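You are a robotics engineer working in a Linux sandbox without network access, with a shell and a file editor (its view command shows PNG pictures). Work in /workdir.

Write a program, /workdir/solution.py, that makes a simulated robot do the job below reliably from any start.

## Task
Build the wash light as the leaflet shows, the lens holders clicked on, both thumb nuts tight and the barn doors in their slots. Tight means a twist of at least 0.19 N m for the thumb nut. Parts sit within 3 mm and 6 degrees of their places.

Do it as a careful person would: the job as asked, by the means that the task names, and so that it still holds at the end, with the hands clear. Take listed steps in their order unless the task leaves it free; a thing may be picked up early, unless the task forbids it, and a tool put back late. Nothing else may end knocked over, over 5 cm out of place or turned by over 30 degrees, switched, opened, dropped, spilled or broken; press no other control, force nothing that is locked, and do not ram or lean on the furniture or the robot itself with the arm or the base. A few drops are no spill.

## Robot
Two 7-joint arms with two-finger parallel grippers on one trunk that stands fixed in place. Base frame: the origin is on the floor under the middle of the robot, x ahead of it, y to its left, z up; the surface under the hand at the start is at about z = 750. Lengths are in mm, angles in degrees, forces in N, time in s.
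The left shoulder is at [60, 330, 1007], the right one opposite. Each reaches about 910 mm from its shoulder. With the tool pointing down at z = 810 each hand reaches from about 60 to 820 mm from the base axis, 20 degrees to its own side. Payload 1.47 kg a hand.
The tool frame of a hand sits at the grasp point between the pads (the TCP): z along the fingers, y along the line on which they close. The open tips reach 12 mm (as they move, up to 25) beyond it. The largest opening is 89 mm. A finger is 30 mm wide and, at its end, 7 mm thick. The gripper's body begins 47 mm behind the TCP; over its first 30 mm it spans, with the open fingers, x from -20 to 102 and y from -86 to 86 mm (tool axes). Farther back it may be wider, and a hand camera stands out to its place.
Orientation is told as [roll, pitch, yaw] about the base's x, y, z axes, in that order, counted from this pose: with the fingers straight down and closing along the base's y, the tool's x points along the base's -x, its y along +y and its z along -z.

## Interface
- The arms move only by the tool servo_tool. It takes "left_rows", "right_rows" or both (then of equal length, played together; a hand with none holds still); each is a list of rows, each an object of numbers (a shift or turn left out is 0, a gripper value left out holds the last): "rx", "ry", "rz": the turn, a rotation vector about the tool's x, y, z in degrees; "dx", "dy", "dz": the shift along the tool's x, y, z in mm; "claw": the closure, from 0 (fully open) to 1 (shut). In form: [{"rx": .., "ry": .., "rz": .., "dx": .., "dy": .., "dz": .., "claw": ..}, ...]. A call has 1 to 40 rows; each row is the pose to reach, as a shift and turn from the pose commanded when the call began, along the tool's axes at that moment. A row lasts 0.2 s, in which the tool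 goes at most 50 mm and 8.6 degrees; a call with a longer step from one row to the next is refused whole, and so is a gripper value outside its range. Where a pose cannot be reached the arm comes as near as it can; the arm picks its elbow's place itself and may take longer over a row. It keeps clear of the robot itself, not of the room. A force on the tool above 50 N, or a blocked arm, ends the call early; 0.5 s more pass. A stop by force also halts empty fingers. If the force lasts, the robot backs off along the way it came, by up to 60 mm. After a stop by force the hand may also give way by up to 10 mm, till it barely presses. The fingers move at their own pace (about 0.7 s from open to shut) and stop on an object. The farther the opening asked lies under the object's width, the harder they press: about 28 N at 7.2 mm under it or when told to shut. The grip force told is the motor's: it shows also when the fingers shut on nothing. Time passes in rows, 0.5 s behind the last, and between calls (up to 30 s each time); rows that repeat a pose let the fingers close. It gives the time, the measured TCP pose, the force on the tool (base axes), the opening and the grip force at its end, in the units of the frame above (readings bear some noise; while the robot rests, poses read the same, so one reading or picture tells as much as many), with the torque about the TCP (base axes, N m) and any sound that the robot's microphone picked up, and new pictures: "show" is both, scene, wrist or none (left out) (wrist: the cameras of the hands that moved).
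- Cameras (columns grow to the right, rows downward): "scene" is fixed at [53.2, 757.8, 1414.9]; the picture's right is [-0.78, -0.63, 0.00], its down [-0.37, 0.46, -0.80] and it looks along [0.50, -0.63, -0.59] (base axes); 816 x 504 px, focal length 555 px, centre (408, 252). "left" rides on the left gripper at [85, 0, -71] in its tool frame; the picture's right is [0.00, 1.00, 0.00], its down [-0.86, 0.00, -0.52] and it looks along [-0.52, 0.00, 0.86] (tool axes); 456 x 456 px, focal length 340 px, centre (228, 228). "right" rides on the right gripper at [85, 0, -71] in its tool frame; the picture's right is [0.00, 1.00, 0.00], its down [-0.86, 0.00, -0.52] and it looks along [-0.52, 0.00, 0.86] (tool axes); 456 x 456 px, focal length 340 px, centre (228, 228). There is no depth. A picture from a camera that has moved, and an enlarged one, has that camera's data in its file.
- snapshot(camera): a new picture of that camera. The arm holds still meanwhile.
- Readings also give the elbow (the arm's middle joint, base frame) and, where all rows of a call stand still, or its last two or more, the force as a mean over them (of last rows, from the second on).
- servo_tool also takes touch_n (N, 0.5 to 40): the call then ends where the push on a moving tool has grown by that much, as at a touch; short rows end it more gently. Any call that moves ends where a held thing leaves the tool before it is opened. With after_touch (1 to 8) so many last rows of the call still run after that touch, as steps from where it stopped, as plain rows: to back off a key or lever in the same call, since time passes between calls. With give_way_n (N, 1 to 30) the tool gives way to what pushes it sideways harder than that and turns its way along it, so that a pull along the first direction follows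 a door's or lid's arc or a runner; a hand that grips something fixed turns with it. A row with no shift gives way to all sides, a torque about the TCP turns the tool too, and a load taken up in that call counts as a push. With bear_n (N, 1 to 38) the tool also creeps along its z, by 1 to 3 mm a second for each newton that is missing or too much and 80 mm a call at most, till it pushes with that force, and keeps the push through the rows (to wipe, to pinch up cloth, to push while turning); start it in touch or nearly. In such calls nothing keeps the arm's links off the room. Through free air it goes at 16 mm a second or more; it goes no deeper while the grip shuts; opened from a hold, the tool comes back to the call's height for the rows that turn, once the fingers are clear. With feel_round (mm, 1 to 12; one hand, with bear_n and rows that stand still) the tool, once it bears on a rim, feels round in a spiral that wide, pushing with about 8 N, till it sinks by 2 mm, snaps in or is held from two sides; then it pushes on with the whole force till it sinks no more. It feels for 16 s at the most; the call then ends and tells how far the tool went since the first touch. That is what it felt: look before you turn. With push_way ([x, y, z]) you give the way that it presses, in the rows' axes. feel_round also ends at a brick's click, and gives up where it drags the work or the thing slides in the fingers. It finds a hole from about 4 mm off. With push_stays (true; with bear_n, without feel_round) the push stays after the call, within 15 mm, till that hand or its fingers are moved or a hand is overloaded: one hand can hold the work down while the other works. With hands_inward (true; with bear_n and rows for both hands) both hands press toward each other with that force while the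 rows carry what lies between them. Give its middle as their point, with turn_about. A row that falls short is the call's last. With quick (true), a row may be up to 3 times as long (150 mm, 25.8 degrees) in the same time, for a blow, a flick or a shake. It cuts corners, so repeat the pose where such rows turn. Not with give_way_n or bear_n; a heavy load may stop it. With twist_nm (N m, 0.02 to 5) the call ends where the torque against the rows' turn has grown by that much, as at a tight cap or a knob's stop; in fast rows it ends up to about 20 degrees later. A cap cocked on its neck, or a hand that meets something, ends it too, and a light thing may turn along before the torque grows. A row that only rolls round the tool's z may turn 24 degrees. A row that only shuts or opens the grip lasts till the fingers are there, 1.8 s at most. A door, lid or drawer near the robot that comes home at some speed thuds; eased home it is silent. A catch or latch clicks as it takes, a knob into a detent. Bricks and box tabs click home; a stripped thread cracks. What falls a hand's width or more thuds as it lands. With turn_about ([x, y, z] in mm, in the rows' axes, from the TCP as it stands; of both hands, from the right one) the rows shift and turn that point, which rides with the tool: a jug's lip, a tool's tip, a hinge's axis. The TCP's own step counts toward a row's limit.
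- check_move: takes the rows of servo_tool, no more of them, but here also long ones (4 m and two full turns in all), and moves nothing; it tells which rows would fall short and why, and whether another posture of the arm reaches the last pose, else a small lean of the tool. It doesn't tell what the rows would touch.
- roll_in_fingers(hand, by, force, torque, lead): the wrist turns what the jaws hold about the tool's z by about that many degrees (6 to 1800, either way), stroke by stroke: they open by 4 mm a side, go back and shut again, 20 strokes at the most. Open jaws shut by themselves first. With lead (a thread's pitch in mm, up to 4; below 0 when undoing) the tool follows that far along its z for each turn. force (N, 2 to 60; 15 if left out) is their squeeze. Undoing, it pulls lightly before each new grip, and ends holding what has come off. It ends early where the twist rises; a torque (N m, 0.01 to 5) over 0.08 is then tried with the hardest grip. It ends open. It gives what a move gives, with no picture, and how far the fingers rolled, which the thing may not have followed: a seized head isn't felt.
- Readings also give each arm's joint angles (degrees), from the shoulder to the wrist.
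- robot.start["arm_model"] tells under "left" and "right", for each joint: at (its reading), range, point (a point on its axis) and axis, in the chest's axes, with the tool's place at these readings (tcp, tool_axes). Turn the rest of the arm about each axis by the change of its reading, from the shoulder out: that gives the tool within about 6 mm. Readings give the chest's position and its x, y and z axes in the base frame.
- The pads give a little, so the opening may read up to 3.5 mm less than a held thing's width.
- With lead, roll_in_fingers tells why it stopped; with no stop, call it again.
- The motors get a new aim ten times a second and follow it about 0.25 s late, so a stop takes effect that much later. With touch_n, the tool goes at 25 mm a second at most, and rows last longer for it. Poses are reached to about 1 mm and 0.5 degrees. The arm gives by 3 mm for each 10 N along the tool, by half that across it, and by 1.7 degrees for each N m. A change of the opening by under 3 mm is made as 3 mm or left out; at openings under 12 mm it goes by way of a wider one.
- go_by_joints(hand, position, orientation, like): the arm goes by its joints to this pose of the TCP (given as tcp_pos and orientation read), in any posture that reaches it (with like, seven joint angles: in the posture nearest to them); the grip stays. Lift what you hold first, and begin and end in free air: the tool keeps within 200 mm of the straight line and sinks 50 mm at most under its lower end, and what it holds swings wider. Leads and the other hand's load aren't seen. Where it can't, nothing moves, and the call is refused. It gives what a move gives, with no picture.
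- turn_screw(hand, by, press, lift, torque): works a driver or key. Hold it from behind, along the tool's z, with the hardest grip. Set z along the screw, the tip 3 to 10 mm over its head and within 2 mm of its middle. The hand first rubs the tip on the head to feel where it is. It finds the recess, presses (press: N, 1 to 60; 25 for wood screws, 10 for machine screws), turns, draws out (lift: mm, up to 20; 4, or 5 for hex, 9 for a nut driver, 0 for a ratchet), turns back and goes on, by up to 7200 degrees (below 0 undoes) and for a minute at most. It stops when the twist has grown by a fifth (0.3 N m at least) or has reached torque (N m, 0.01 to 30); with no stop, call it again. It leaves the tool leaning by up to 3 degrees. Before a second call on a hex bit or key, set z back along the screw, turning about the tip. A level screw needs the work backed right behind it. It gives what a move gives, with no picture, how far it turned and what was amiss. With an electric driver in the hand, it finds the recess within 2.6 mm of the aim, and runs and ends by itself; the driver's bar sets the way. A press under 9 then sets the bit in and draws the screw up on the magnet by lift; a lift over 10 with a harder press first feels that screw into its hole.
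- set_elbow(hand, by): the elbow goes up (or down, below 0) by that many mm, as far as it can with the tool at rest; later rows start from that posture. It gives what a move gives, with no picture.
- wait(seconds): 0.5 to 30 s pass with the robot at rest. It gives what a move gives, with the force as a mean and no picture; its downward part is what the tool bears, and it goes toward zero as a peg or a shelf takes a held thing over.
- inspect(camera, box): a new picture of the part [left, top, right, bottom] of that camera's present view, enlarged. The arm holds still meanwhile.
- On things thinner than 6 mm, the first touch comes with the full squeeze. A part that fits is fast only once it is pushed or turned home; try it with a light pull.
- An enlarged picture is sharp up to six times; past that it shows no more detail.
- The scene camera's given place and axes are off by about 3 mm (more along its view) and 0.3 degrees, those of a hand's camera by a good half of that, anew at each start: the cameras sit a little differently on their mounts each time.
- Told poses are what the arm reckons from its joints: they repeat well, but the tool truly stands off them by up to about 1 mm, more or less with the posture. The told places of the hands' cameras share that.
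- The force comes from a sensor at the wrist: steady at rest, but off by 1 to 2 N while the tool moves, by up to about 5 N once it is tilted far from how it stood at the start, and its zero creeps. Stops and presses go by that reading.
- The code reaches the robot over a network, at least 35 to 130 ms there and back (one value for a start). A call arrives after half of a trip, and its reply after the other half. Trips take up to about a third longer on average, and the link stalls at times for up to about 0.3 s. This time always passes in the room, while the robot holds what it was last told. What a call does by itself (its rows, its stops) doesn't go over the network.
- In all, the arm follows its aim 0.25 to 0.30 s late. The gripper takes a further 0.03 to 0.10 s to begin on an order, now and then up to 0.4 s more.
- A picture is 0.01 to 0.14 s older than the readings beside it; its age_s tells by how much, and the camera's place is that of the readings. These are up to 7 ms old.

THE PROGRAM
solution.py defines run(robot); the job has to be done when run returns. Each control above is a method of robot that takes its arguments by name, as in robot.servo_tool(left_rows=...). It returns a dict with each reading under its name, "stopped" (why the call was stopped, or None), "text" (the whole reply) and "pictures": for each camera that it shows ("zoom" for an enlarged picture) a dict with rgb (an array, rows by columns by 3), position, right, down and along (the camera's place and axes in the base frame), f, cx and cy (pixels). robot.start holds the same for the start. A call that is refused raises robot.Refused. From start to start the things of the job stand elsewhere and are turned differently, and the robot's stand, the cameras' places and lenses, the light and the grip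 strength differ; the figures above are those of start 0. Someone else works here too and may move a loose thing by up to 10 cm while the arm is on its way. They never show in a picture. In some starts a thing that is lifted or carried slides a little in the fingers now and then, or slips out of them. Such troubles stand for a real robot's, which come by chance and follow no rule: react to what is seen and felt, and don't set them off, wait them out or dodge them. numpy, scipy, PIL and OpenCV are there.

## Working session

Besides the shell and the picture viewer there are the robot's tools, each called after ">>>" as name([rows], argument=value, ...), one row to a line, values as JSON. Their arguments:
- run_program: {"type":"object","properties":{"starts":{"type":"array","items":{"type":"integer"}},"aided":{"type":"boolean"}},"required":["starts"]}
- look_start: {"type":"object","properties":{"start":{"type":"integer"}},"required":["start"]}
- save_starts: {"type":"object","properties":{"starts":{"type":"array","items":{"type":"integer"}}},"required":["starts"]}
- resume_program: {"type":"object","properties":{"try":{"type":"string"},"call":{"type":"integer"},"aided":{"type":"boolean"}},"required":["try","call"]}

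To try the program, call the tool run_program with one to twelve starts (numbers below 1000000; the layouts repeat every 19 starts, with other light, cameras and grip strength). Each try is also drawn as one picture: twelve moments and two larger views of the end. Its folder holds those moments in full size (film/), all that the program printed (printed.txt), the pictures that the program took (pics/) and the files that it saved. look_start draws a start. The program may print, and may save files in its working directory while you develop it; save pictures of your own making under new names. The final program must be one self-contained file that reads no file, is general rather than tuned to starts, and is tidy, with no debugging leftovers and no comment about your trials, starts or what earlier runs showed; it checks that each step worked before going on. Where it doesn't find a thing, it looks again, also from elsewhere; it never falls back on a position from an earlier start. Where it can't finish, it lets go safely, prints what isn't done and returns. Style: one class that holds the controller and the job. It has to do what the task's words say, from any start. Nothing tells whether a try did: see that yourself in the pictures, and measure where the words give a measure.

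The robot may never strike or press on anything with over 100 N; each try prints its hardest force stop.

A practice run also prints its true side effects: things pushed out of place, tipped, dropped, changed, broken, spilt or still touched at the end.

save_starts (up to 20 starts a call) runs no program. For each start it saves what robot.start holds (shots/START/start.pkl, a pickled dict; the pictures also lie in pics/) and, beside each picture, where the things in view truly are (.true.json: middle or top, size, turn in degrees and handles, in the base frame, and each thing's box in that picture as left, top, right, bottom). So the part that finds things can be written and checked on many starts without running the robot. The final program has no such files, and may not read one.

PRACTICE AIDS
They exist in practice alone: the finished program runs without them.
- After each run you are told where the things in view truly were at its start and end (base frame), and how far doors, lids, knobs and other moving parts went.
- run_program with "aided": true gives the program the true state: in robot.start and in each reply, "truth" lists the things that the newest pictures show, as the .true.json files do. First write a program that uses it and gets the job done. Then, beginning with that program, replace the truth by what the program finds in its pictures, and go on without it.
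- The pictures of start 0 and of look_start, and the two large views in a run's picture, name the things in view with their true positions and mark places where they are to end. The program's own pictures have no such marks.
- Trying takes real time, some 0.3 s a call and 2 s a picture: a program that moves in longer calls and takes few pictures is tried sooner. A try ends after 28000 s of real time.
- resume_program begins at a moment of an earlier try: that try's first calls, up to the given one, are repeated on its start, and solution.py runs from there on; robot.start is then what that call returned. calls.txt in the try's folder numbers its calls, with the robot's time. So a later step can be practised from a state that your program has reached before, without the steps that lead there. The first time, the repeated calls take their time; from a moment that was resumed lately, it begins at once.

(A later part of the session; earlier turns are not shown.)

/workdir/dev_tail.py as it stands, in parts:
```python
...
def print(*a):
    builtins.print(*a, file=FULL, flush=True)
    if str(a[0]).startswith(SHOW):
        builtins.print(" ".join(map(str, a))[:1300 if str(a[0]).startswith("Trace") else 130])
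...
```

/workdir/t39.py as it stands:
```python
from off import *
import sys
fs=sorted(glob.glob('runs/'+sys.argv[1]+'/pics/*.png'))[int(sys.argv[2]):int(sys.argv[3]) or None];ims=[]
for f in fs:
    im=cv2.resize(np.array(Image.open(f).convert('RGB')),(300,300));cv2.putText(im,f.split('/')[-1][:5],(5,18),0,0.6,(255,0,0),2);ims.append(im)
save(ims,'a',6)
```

View /workdir/pics/b.png

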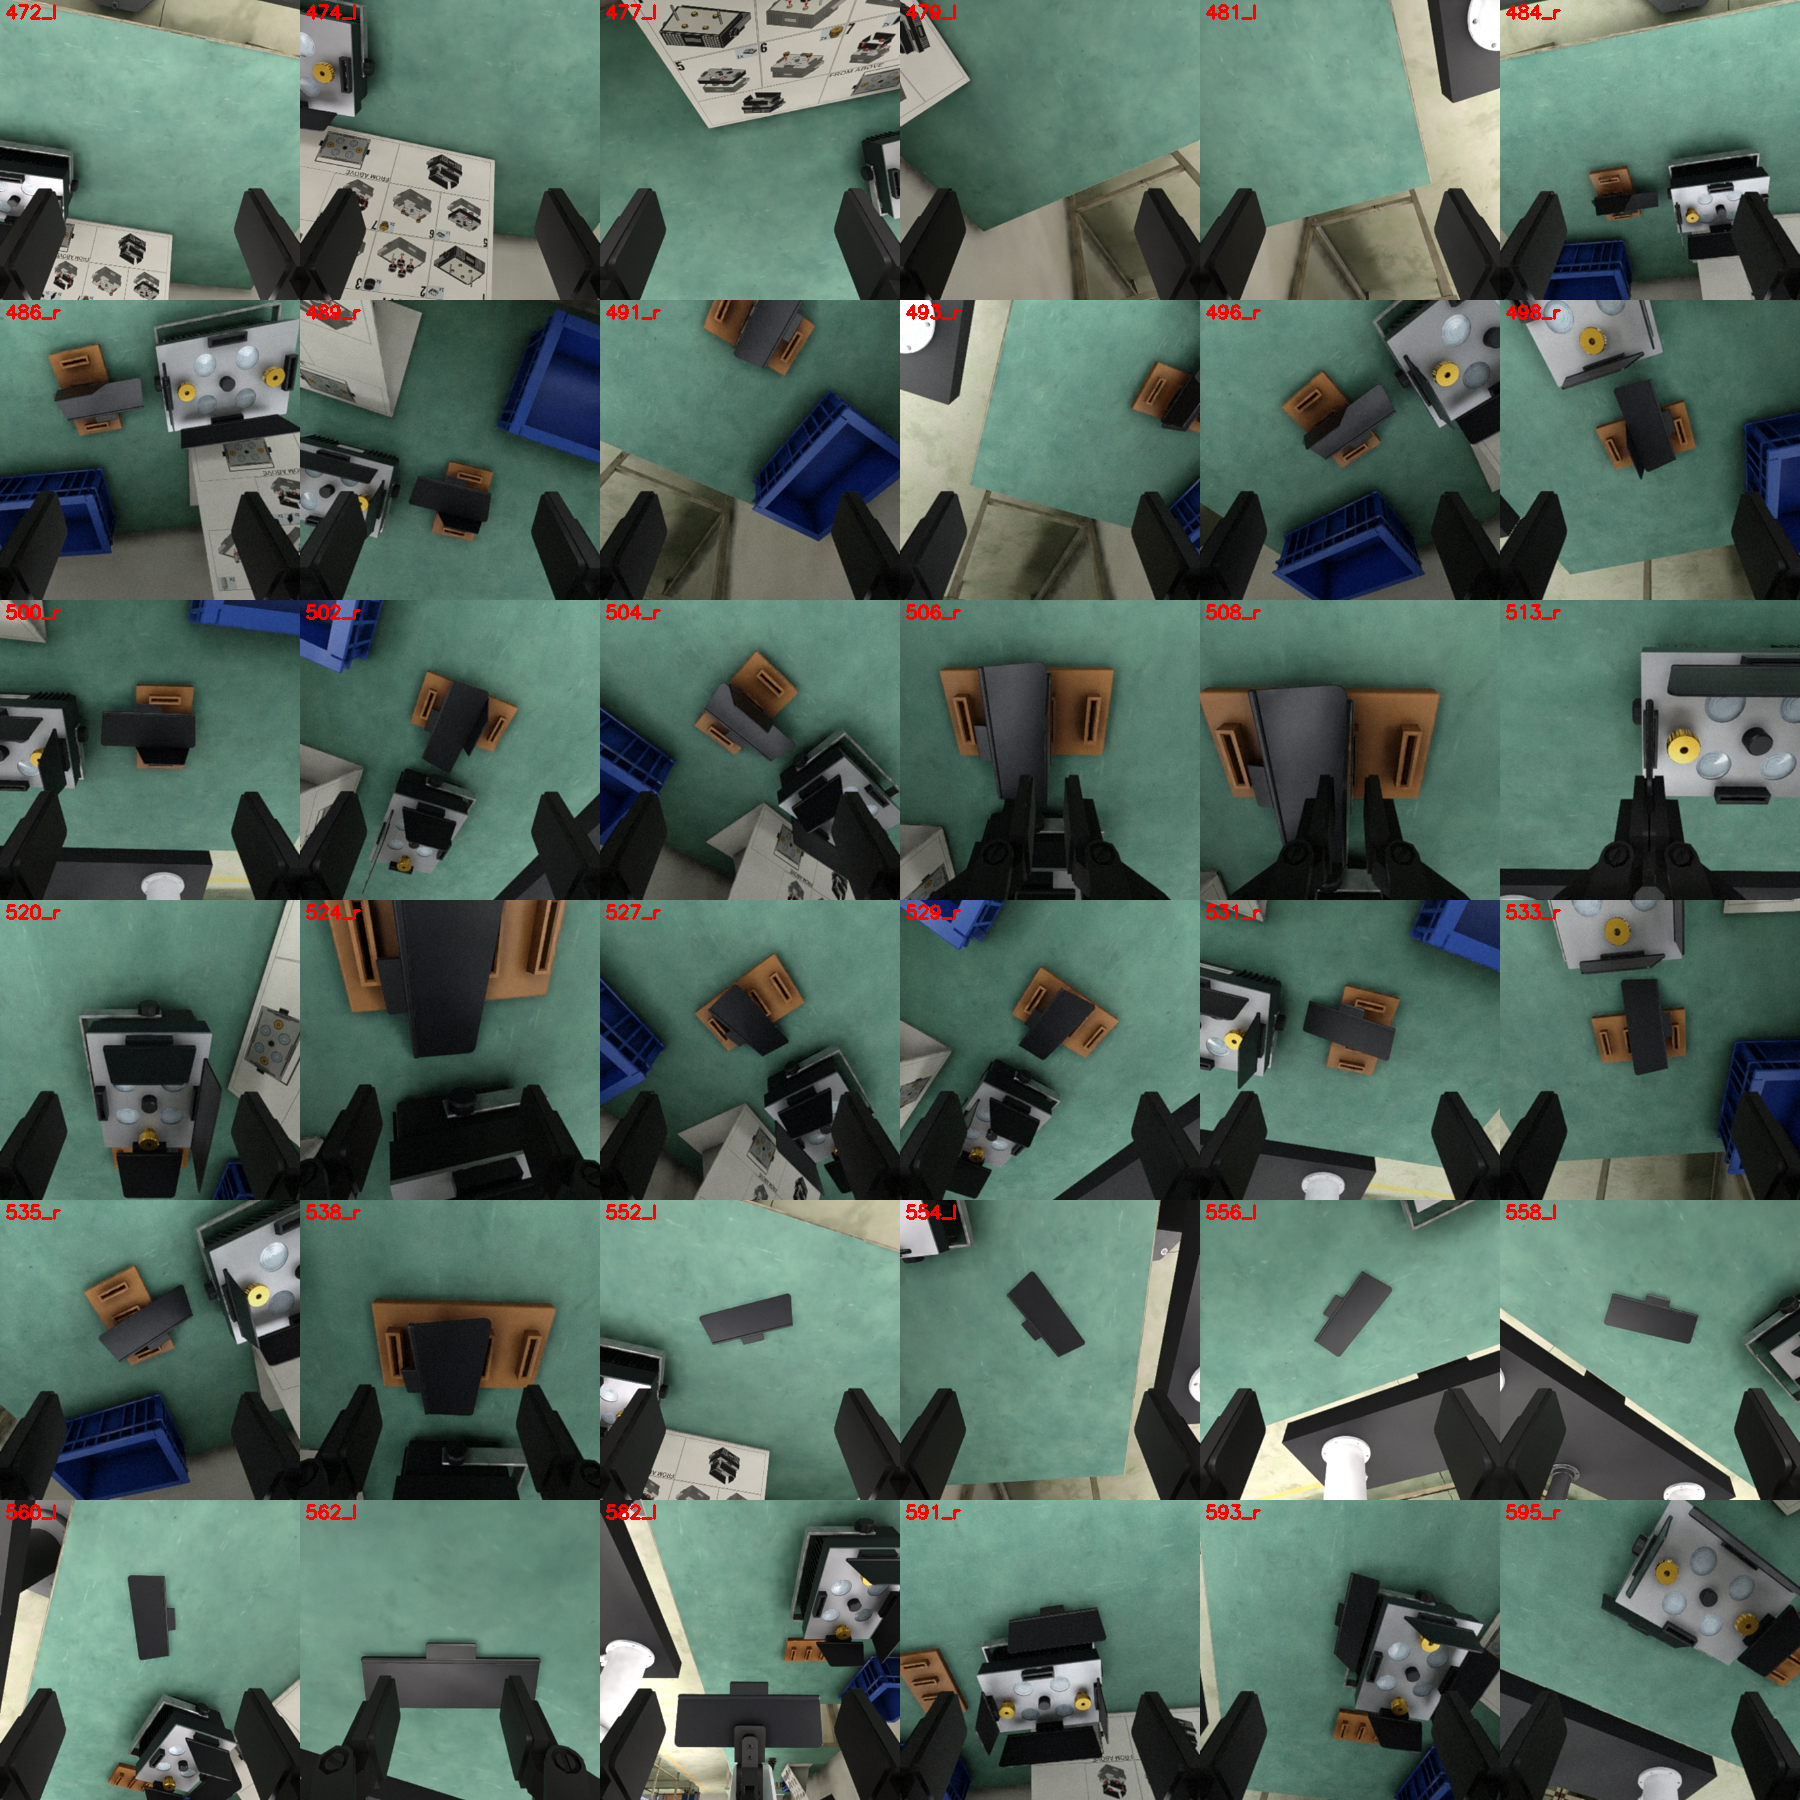

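View /workdir/pics/a.png

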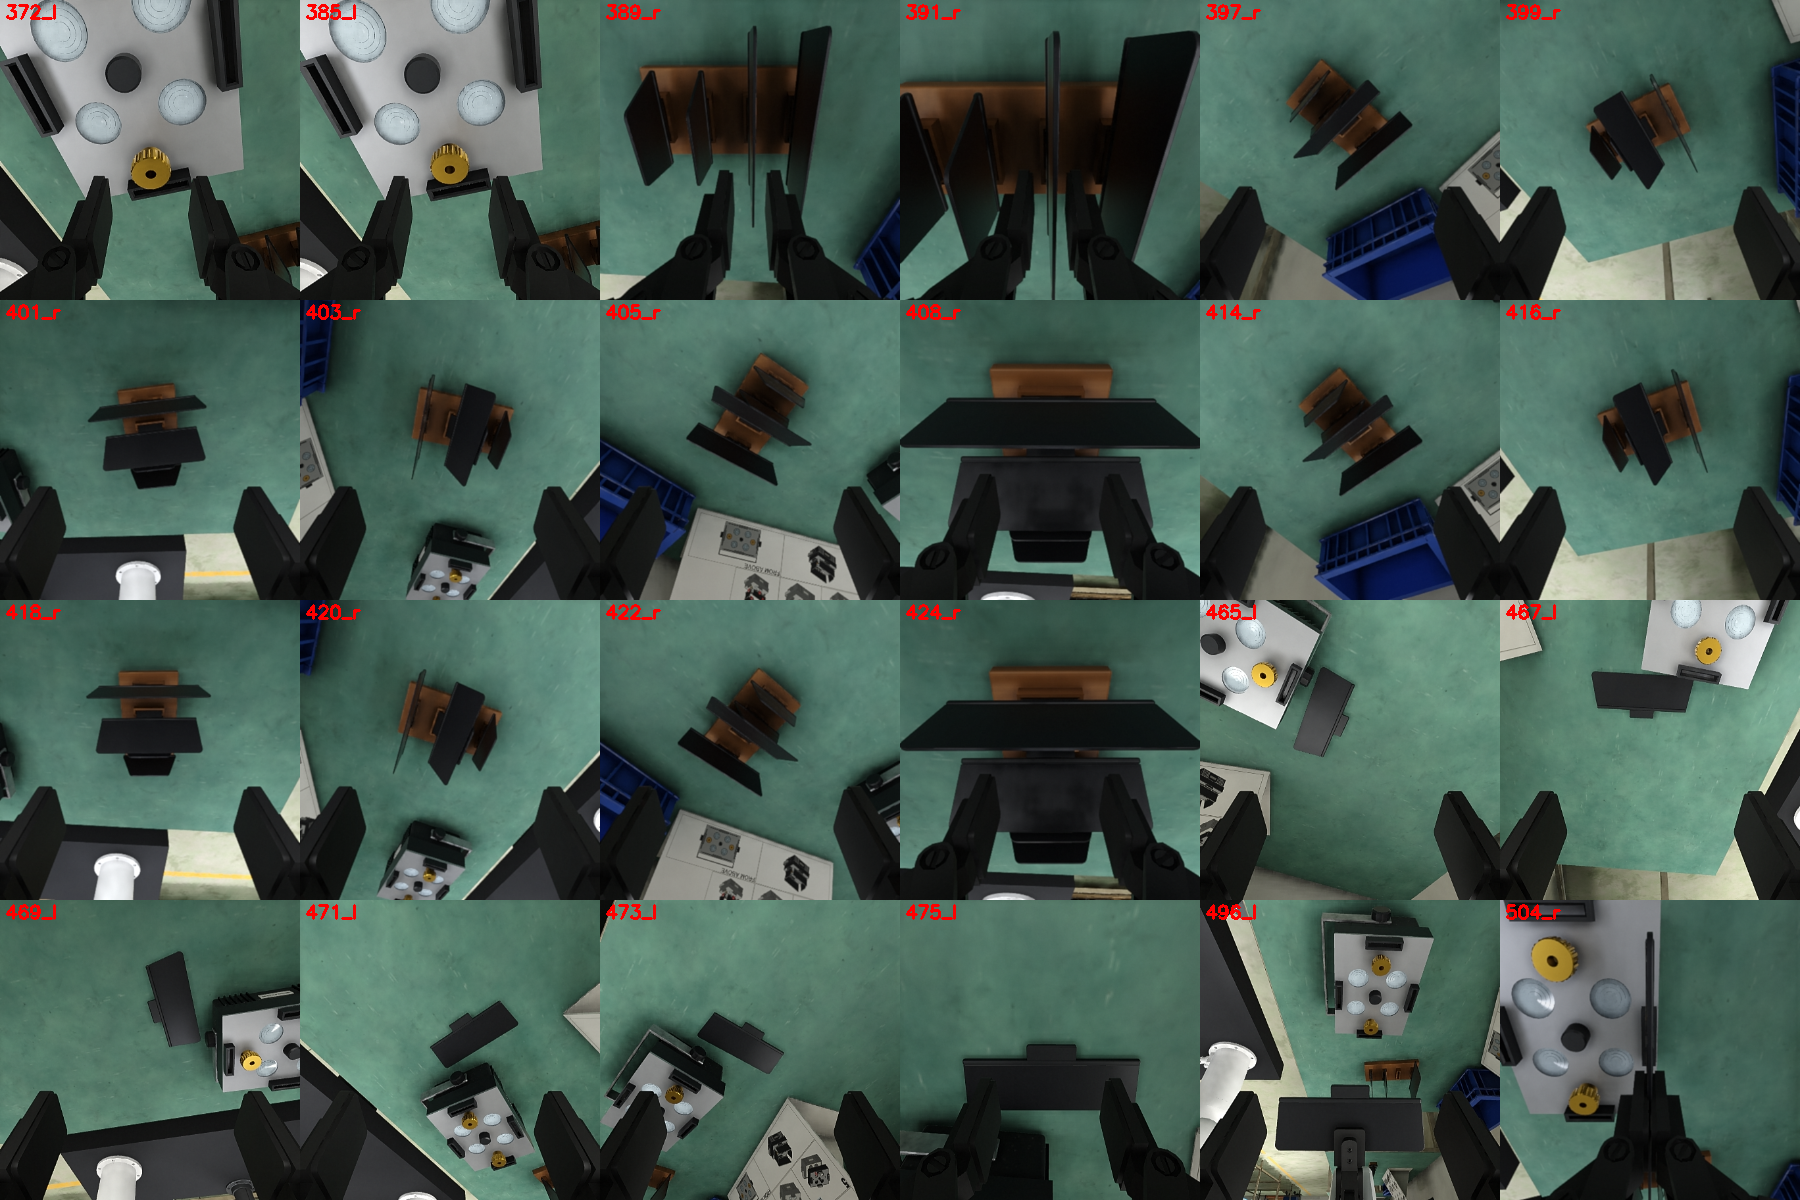

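```bash
cd /workdir; python3 - <<'E'
for run,a,b in (('027_start111',368,432),('027_start103',535,600)):
    L=[l.split() for l in open('runs/%s/calls.txt'%run) if l[0].isdigit()];print(run,L[0],len(L))
    t={int(l[0]):float(l[1]) for l in L}
    print(' '.join('%d:%.1f%s'%(n,t[n]-t[n-1],'' if L[n-1][3]=='servo_tool' else L[n-1][3][:2]) for n in range(a,b)))
E
python3 t39.py 027_start103 -14 0; cat runs/027_start111/pics/424_right.json | head -30; cat m_door.py e4.py | head -80
```

```text
027_start111 ['1', '4.6', 's', 'servo_tool'] 627
368:0.9 369:11.7 370:0.9 371:3.8 372:1.2 373:1.7 374:6.9 375:0.8 376:1.6 377:1.4 378:4.9 379:1.7 380:3.4 381:0.8 382:1.7 383:3.5 384:0.8 385:1.7 386:0.8 387:2.3 388:1.6 389:3.6 390:0.8 391:1.7 392:3.5 393:0.8 394:1.7 395:0.8 396:2.3 397:1.6 398:3.4 399:0.8 400:1.7 401:5.8 402:0.8 403:4.7 404:4.0 405:1.8 406:7.8 407:0.9 408:6.1 409:0.8 410:3.5 411:0.9 412:3.4 413:0.9 414:3.5 415:0.8 416:3.5 417:0.8 418:9.5 419:0.8 420:3.6 421:1.0 422:1.5 423:1.1 424:1.6 425:3.7 426:0.9 427:1.8 428:1.1 429:4.7 430:1.8 431:3.9
027_start103 ['1', '4.8', 's', 'servo_tool'] 643
535:3.4 536:0.8 537:3.5 538:0.8 539:11.3 540:2.2 541:1.6go 542:7.2 543:0.8 544:3.5 545:1.1 546:1.2 547:1.0 548:1.6 549:4.7 550:4.7 551:2.4 552:0.9 553:1.6 554:1.2 555:4.8 556:1.7 557:3.6 558:0.8 559:1.6 560:5.6 561:0.8 562:1.6 563:0.9 564:2.2 565:1.6 566:3.4 567:0.8 568:1.6 569:5.7 570:0.8 571:1.6 572:0.8 573:2.3 574:1.6 575:3.4 576:0.8 577:1.6 578:5.7 579:4.7 580:4.6 581:2.0 582:0.8 583:1.3 584:1.0 585:3.2 586:1.0 587:2.0 588:3.0 589:0.8 590:3.5 591:0.8 592:3.4 593:0.8 594:3.5 595:0.8 596:3.4 597:0.8 598:11.5 599:4.6
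{"position": [654.3, -370.4, 925.3], "right": [0.0838, -0.9965, -0.0035], "down": [-0.7805, -0.0679, 0.6215], "along": [-0.6195, -0.0493, -0.7834], "f": 340.0, "cx": 228.0, "cy": 228.0, "age_s": 0.037}SEED, SHARE, SKIP = 1, (0.25, 0.9), (0, 1, 2, 4)
DROPS = {"short barn door": 2, "long barn door": 1}
PUSHES = 1
_swing = WashLight.swing
PLAN = {}
def swing(w, hand, goal, opening=None):
    if w.holds(hand) and PLAN.get(w.held.kind.name, 0) and w.held.tries == 0 and getattr(w, "dropped", -1) != len(w.built):
        PLAN[w.held.kind.name] -= 1
        w.dropped = len(w.built)
        share = w.rng.uniform(*SHARE)
        path = [within_reach(hand, f) for f in w.carrying_route(hand, goal)]
        k = max(2, min(int(share * len(path)), len(path) - 1))
        w.move(hand, [path[0], *path[:k - 1]], 26.0)
        here = w.tcp(hand)
        rows = [dict(zip(("dx", "dy", "dz", "rx", "ry", "rz"), map(float, np.r_[difference(here, between(here, path[k - 1], s))]))) for s in (0.25, 0.5, 0.75, 1)]
        rows[2]["claw"] = closure(w.held.width + 16)
        print("DROP", w.n, w.held.kind.name, "share %.2f" % share, "in housing frame", apply(inverse(w.housing) @ here, w.held.frame[:3, 3]).round())
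        w.play(hand, rows)
    return _swing(w, hand, goal, opening)
WashLight.swing = swing
def EXPERIMENT(w):
    w.rng = np.random.default_rng(int(abs(w.readings["left_tcp_pos"][0] * 10 + w.readings["right_tcp_pos"][1] * 70)) + SEED)
    w.PATIENCE = 14
    PLAN.update(DROPS)
    if SKIP:
        w.take_stock()
    if 2 in SKIP and 3 not in SKIP:
        global COVER_FOOT
        COVER_FOOT -= 5.5
        for st in STEPS[3:]:
            for k, s in st:
                s[2, 3] -= 5.5
    if 4 in SKIP:
        pass
    for i in SKIP:
        w.steps[i] = []
    w.build()

_choose_hold = WashLight.choose_hold
def choose_hold(w, thing):
    if getattr(w, "pushes", 0) < PUSHES and thing.frame[2, 3] < 760 and w.choose_push(thing):
        w.pushes = getattr(w, "pushes", 0) + 1
        return None
    return _choose_hold(w, thing)
WashLight.choose_hold = choose_hold

_search = WashLight.search
def search(w, kind, spot):
    try:
        return _search(w, kind, spot)
    except Setback:
        w.PATIENCE = 0
        raise
WashLight.search = search
```

View /workdir/pics/a.png

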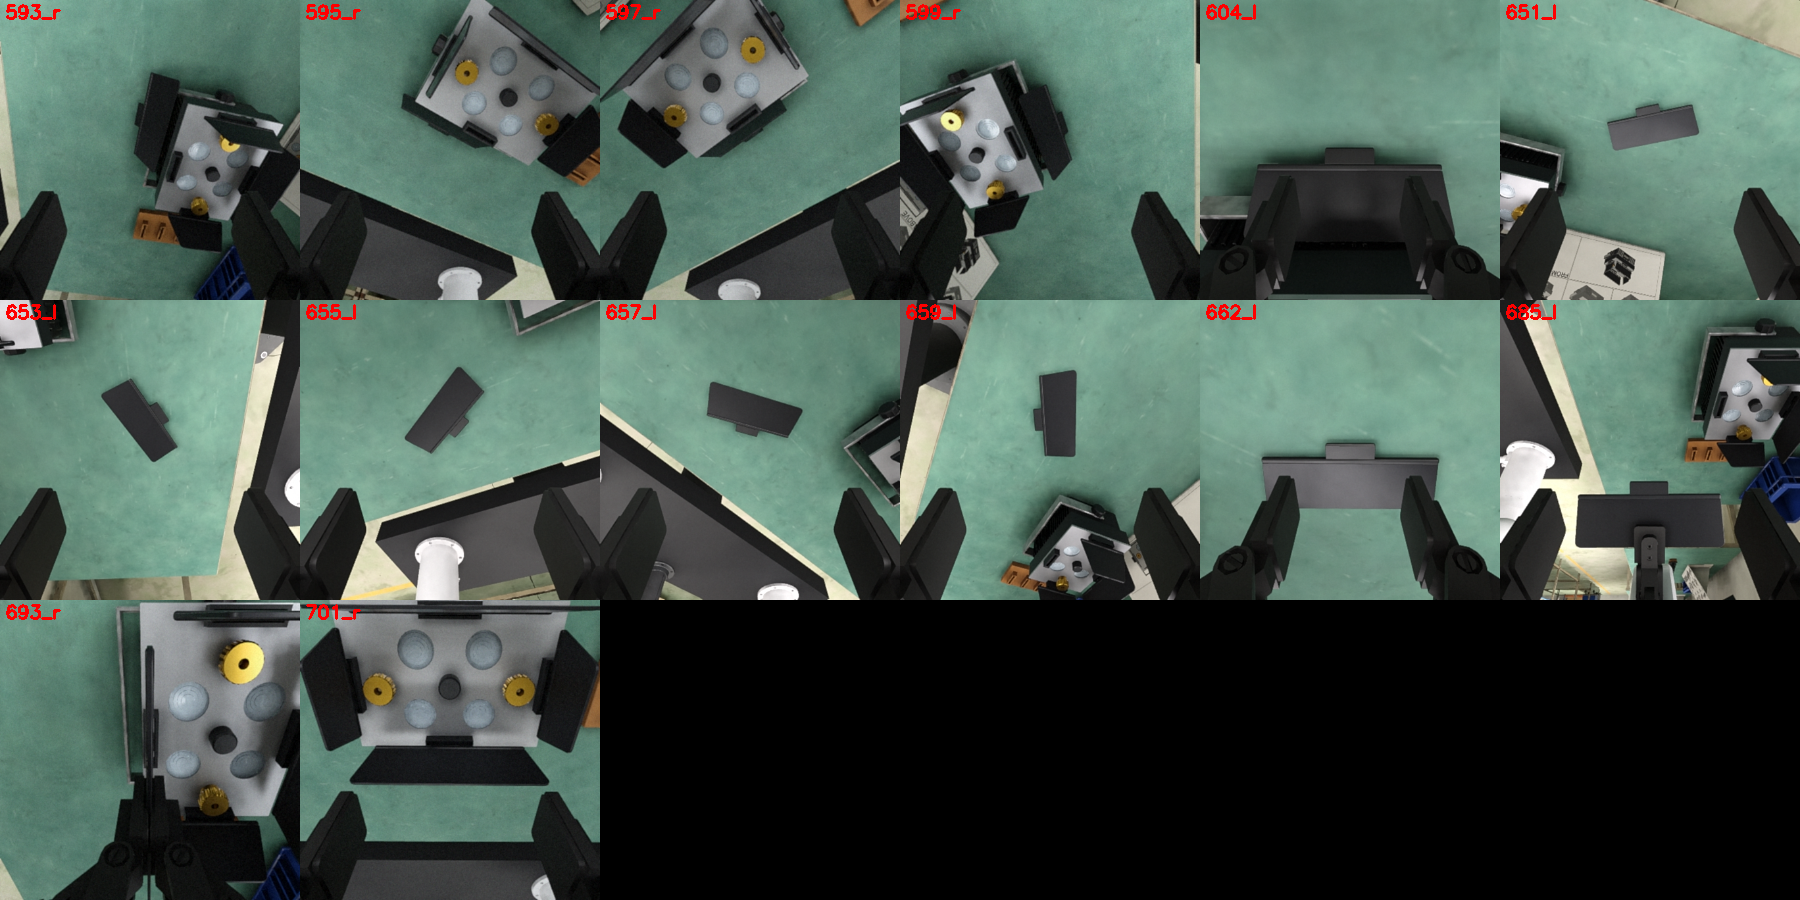

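```bash
cd /workdir && ls && wc -l src/* && cat ed.py build.py
```

```text
a.txt
b.txt
build.py
dev0.py
dev1.py
dev2.py
dev_tail.py
e1.py
e2.py
e3.py
e3a.py
e3b.py
e4.py
ed.py
final_v027.py
geo1.py
geo2.py
geo3.py
geo4.py
geo5.py
geo6.py
lg.py
m_door.py
m_full.py
m_small.py
mont.py
montage.py
off.py
pics
runs
shots
solution.py
src
src_v016
src_v019
src_v023
src_v025
src_v027
start0
t1.py
t10.py
t11.py
t12.py
t13.py
t14.py
t15.py
t16.py
t17.py
t18.py
t19.py
t2.py
t20.py
t21.py
t22.py
t23.py
t24.py
t25.py
t26.py
t27.py
t28.py
t29.py
t3.py
t30.py
t31.py
t32.py
t33.py
t34.py
t35.py
t36.py
t37.py
t38.py
t39.py
t4.py
t40.py
t5.py
t6.py
t7.py
t8.py
t9.py
vt.py
    20 src/a_head.py
    56 src/a_poses.py
   141 src/b0.py
   186 src/c_vision.py
   105 src/d_find.py
   222 src/e_hand.py
   172 src/e_locate.py
   565 src/f_robot.py
   495 src/g_job.py
  1962 total
def sub(f,a,b,n=1):
    s=open(f).read();assert s.count(a)>=1,(f,a);assert n==0 or s.count(a)==n,(f,a,s.count(a));open(f,'w').write(s.replace(a,b))
def cut(f,a,b,new):
    s=open(f).read();i=s.index(a);j=s.index(b,i) if b else len(s);open(f,'w').write(s[:i]+new+s[j:])
H='src/e_hand.py';L='src/e_locate.py';F='src/f_robot.py';G='src/g_job.py';B='src/b0.py';C='src/c_vision.py';D='src/d_find.py'
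"""python3 build.py final | dev [state file] [experiment file]"""
import sys,glob,base64,re
src=''.join(open(f).read() for f in sorted(glob.glob('/workdir/src/*.py')))
if sys.argv[1]=='final':
    src=''.join(l for l in src.splitlines(True) if '#DEV' not in l)
else:
    src+=open('/workdir/dev_tail.py').read()
    st=[a for a in sys.argv[2:] if a.endswith('.pkl')]
    src+='STATE=%r\n'%(base64.b64encode(open(st[0],'rb').read()).decode() if st else None)
    for a in sys.argv[2:]:
        if a.endswith('.py'):src+=open(a).read()
open('/workdir/solution.py','w').write(src);compile(src,'s','exec');print(len(src.splitlines()),'lines')
```

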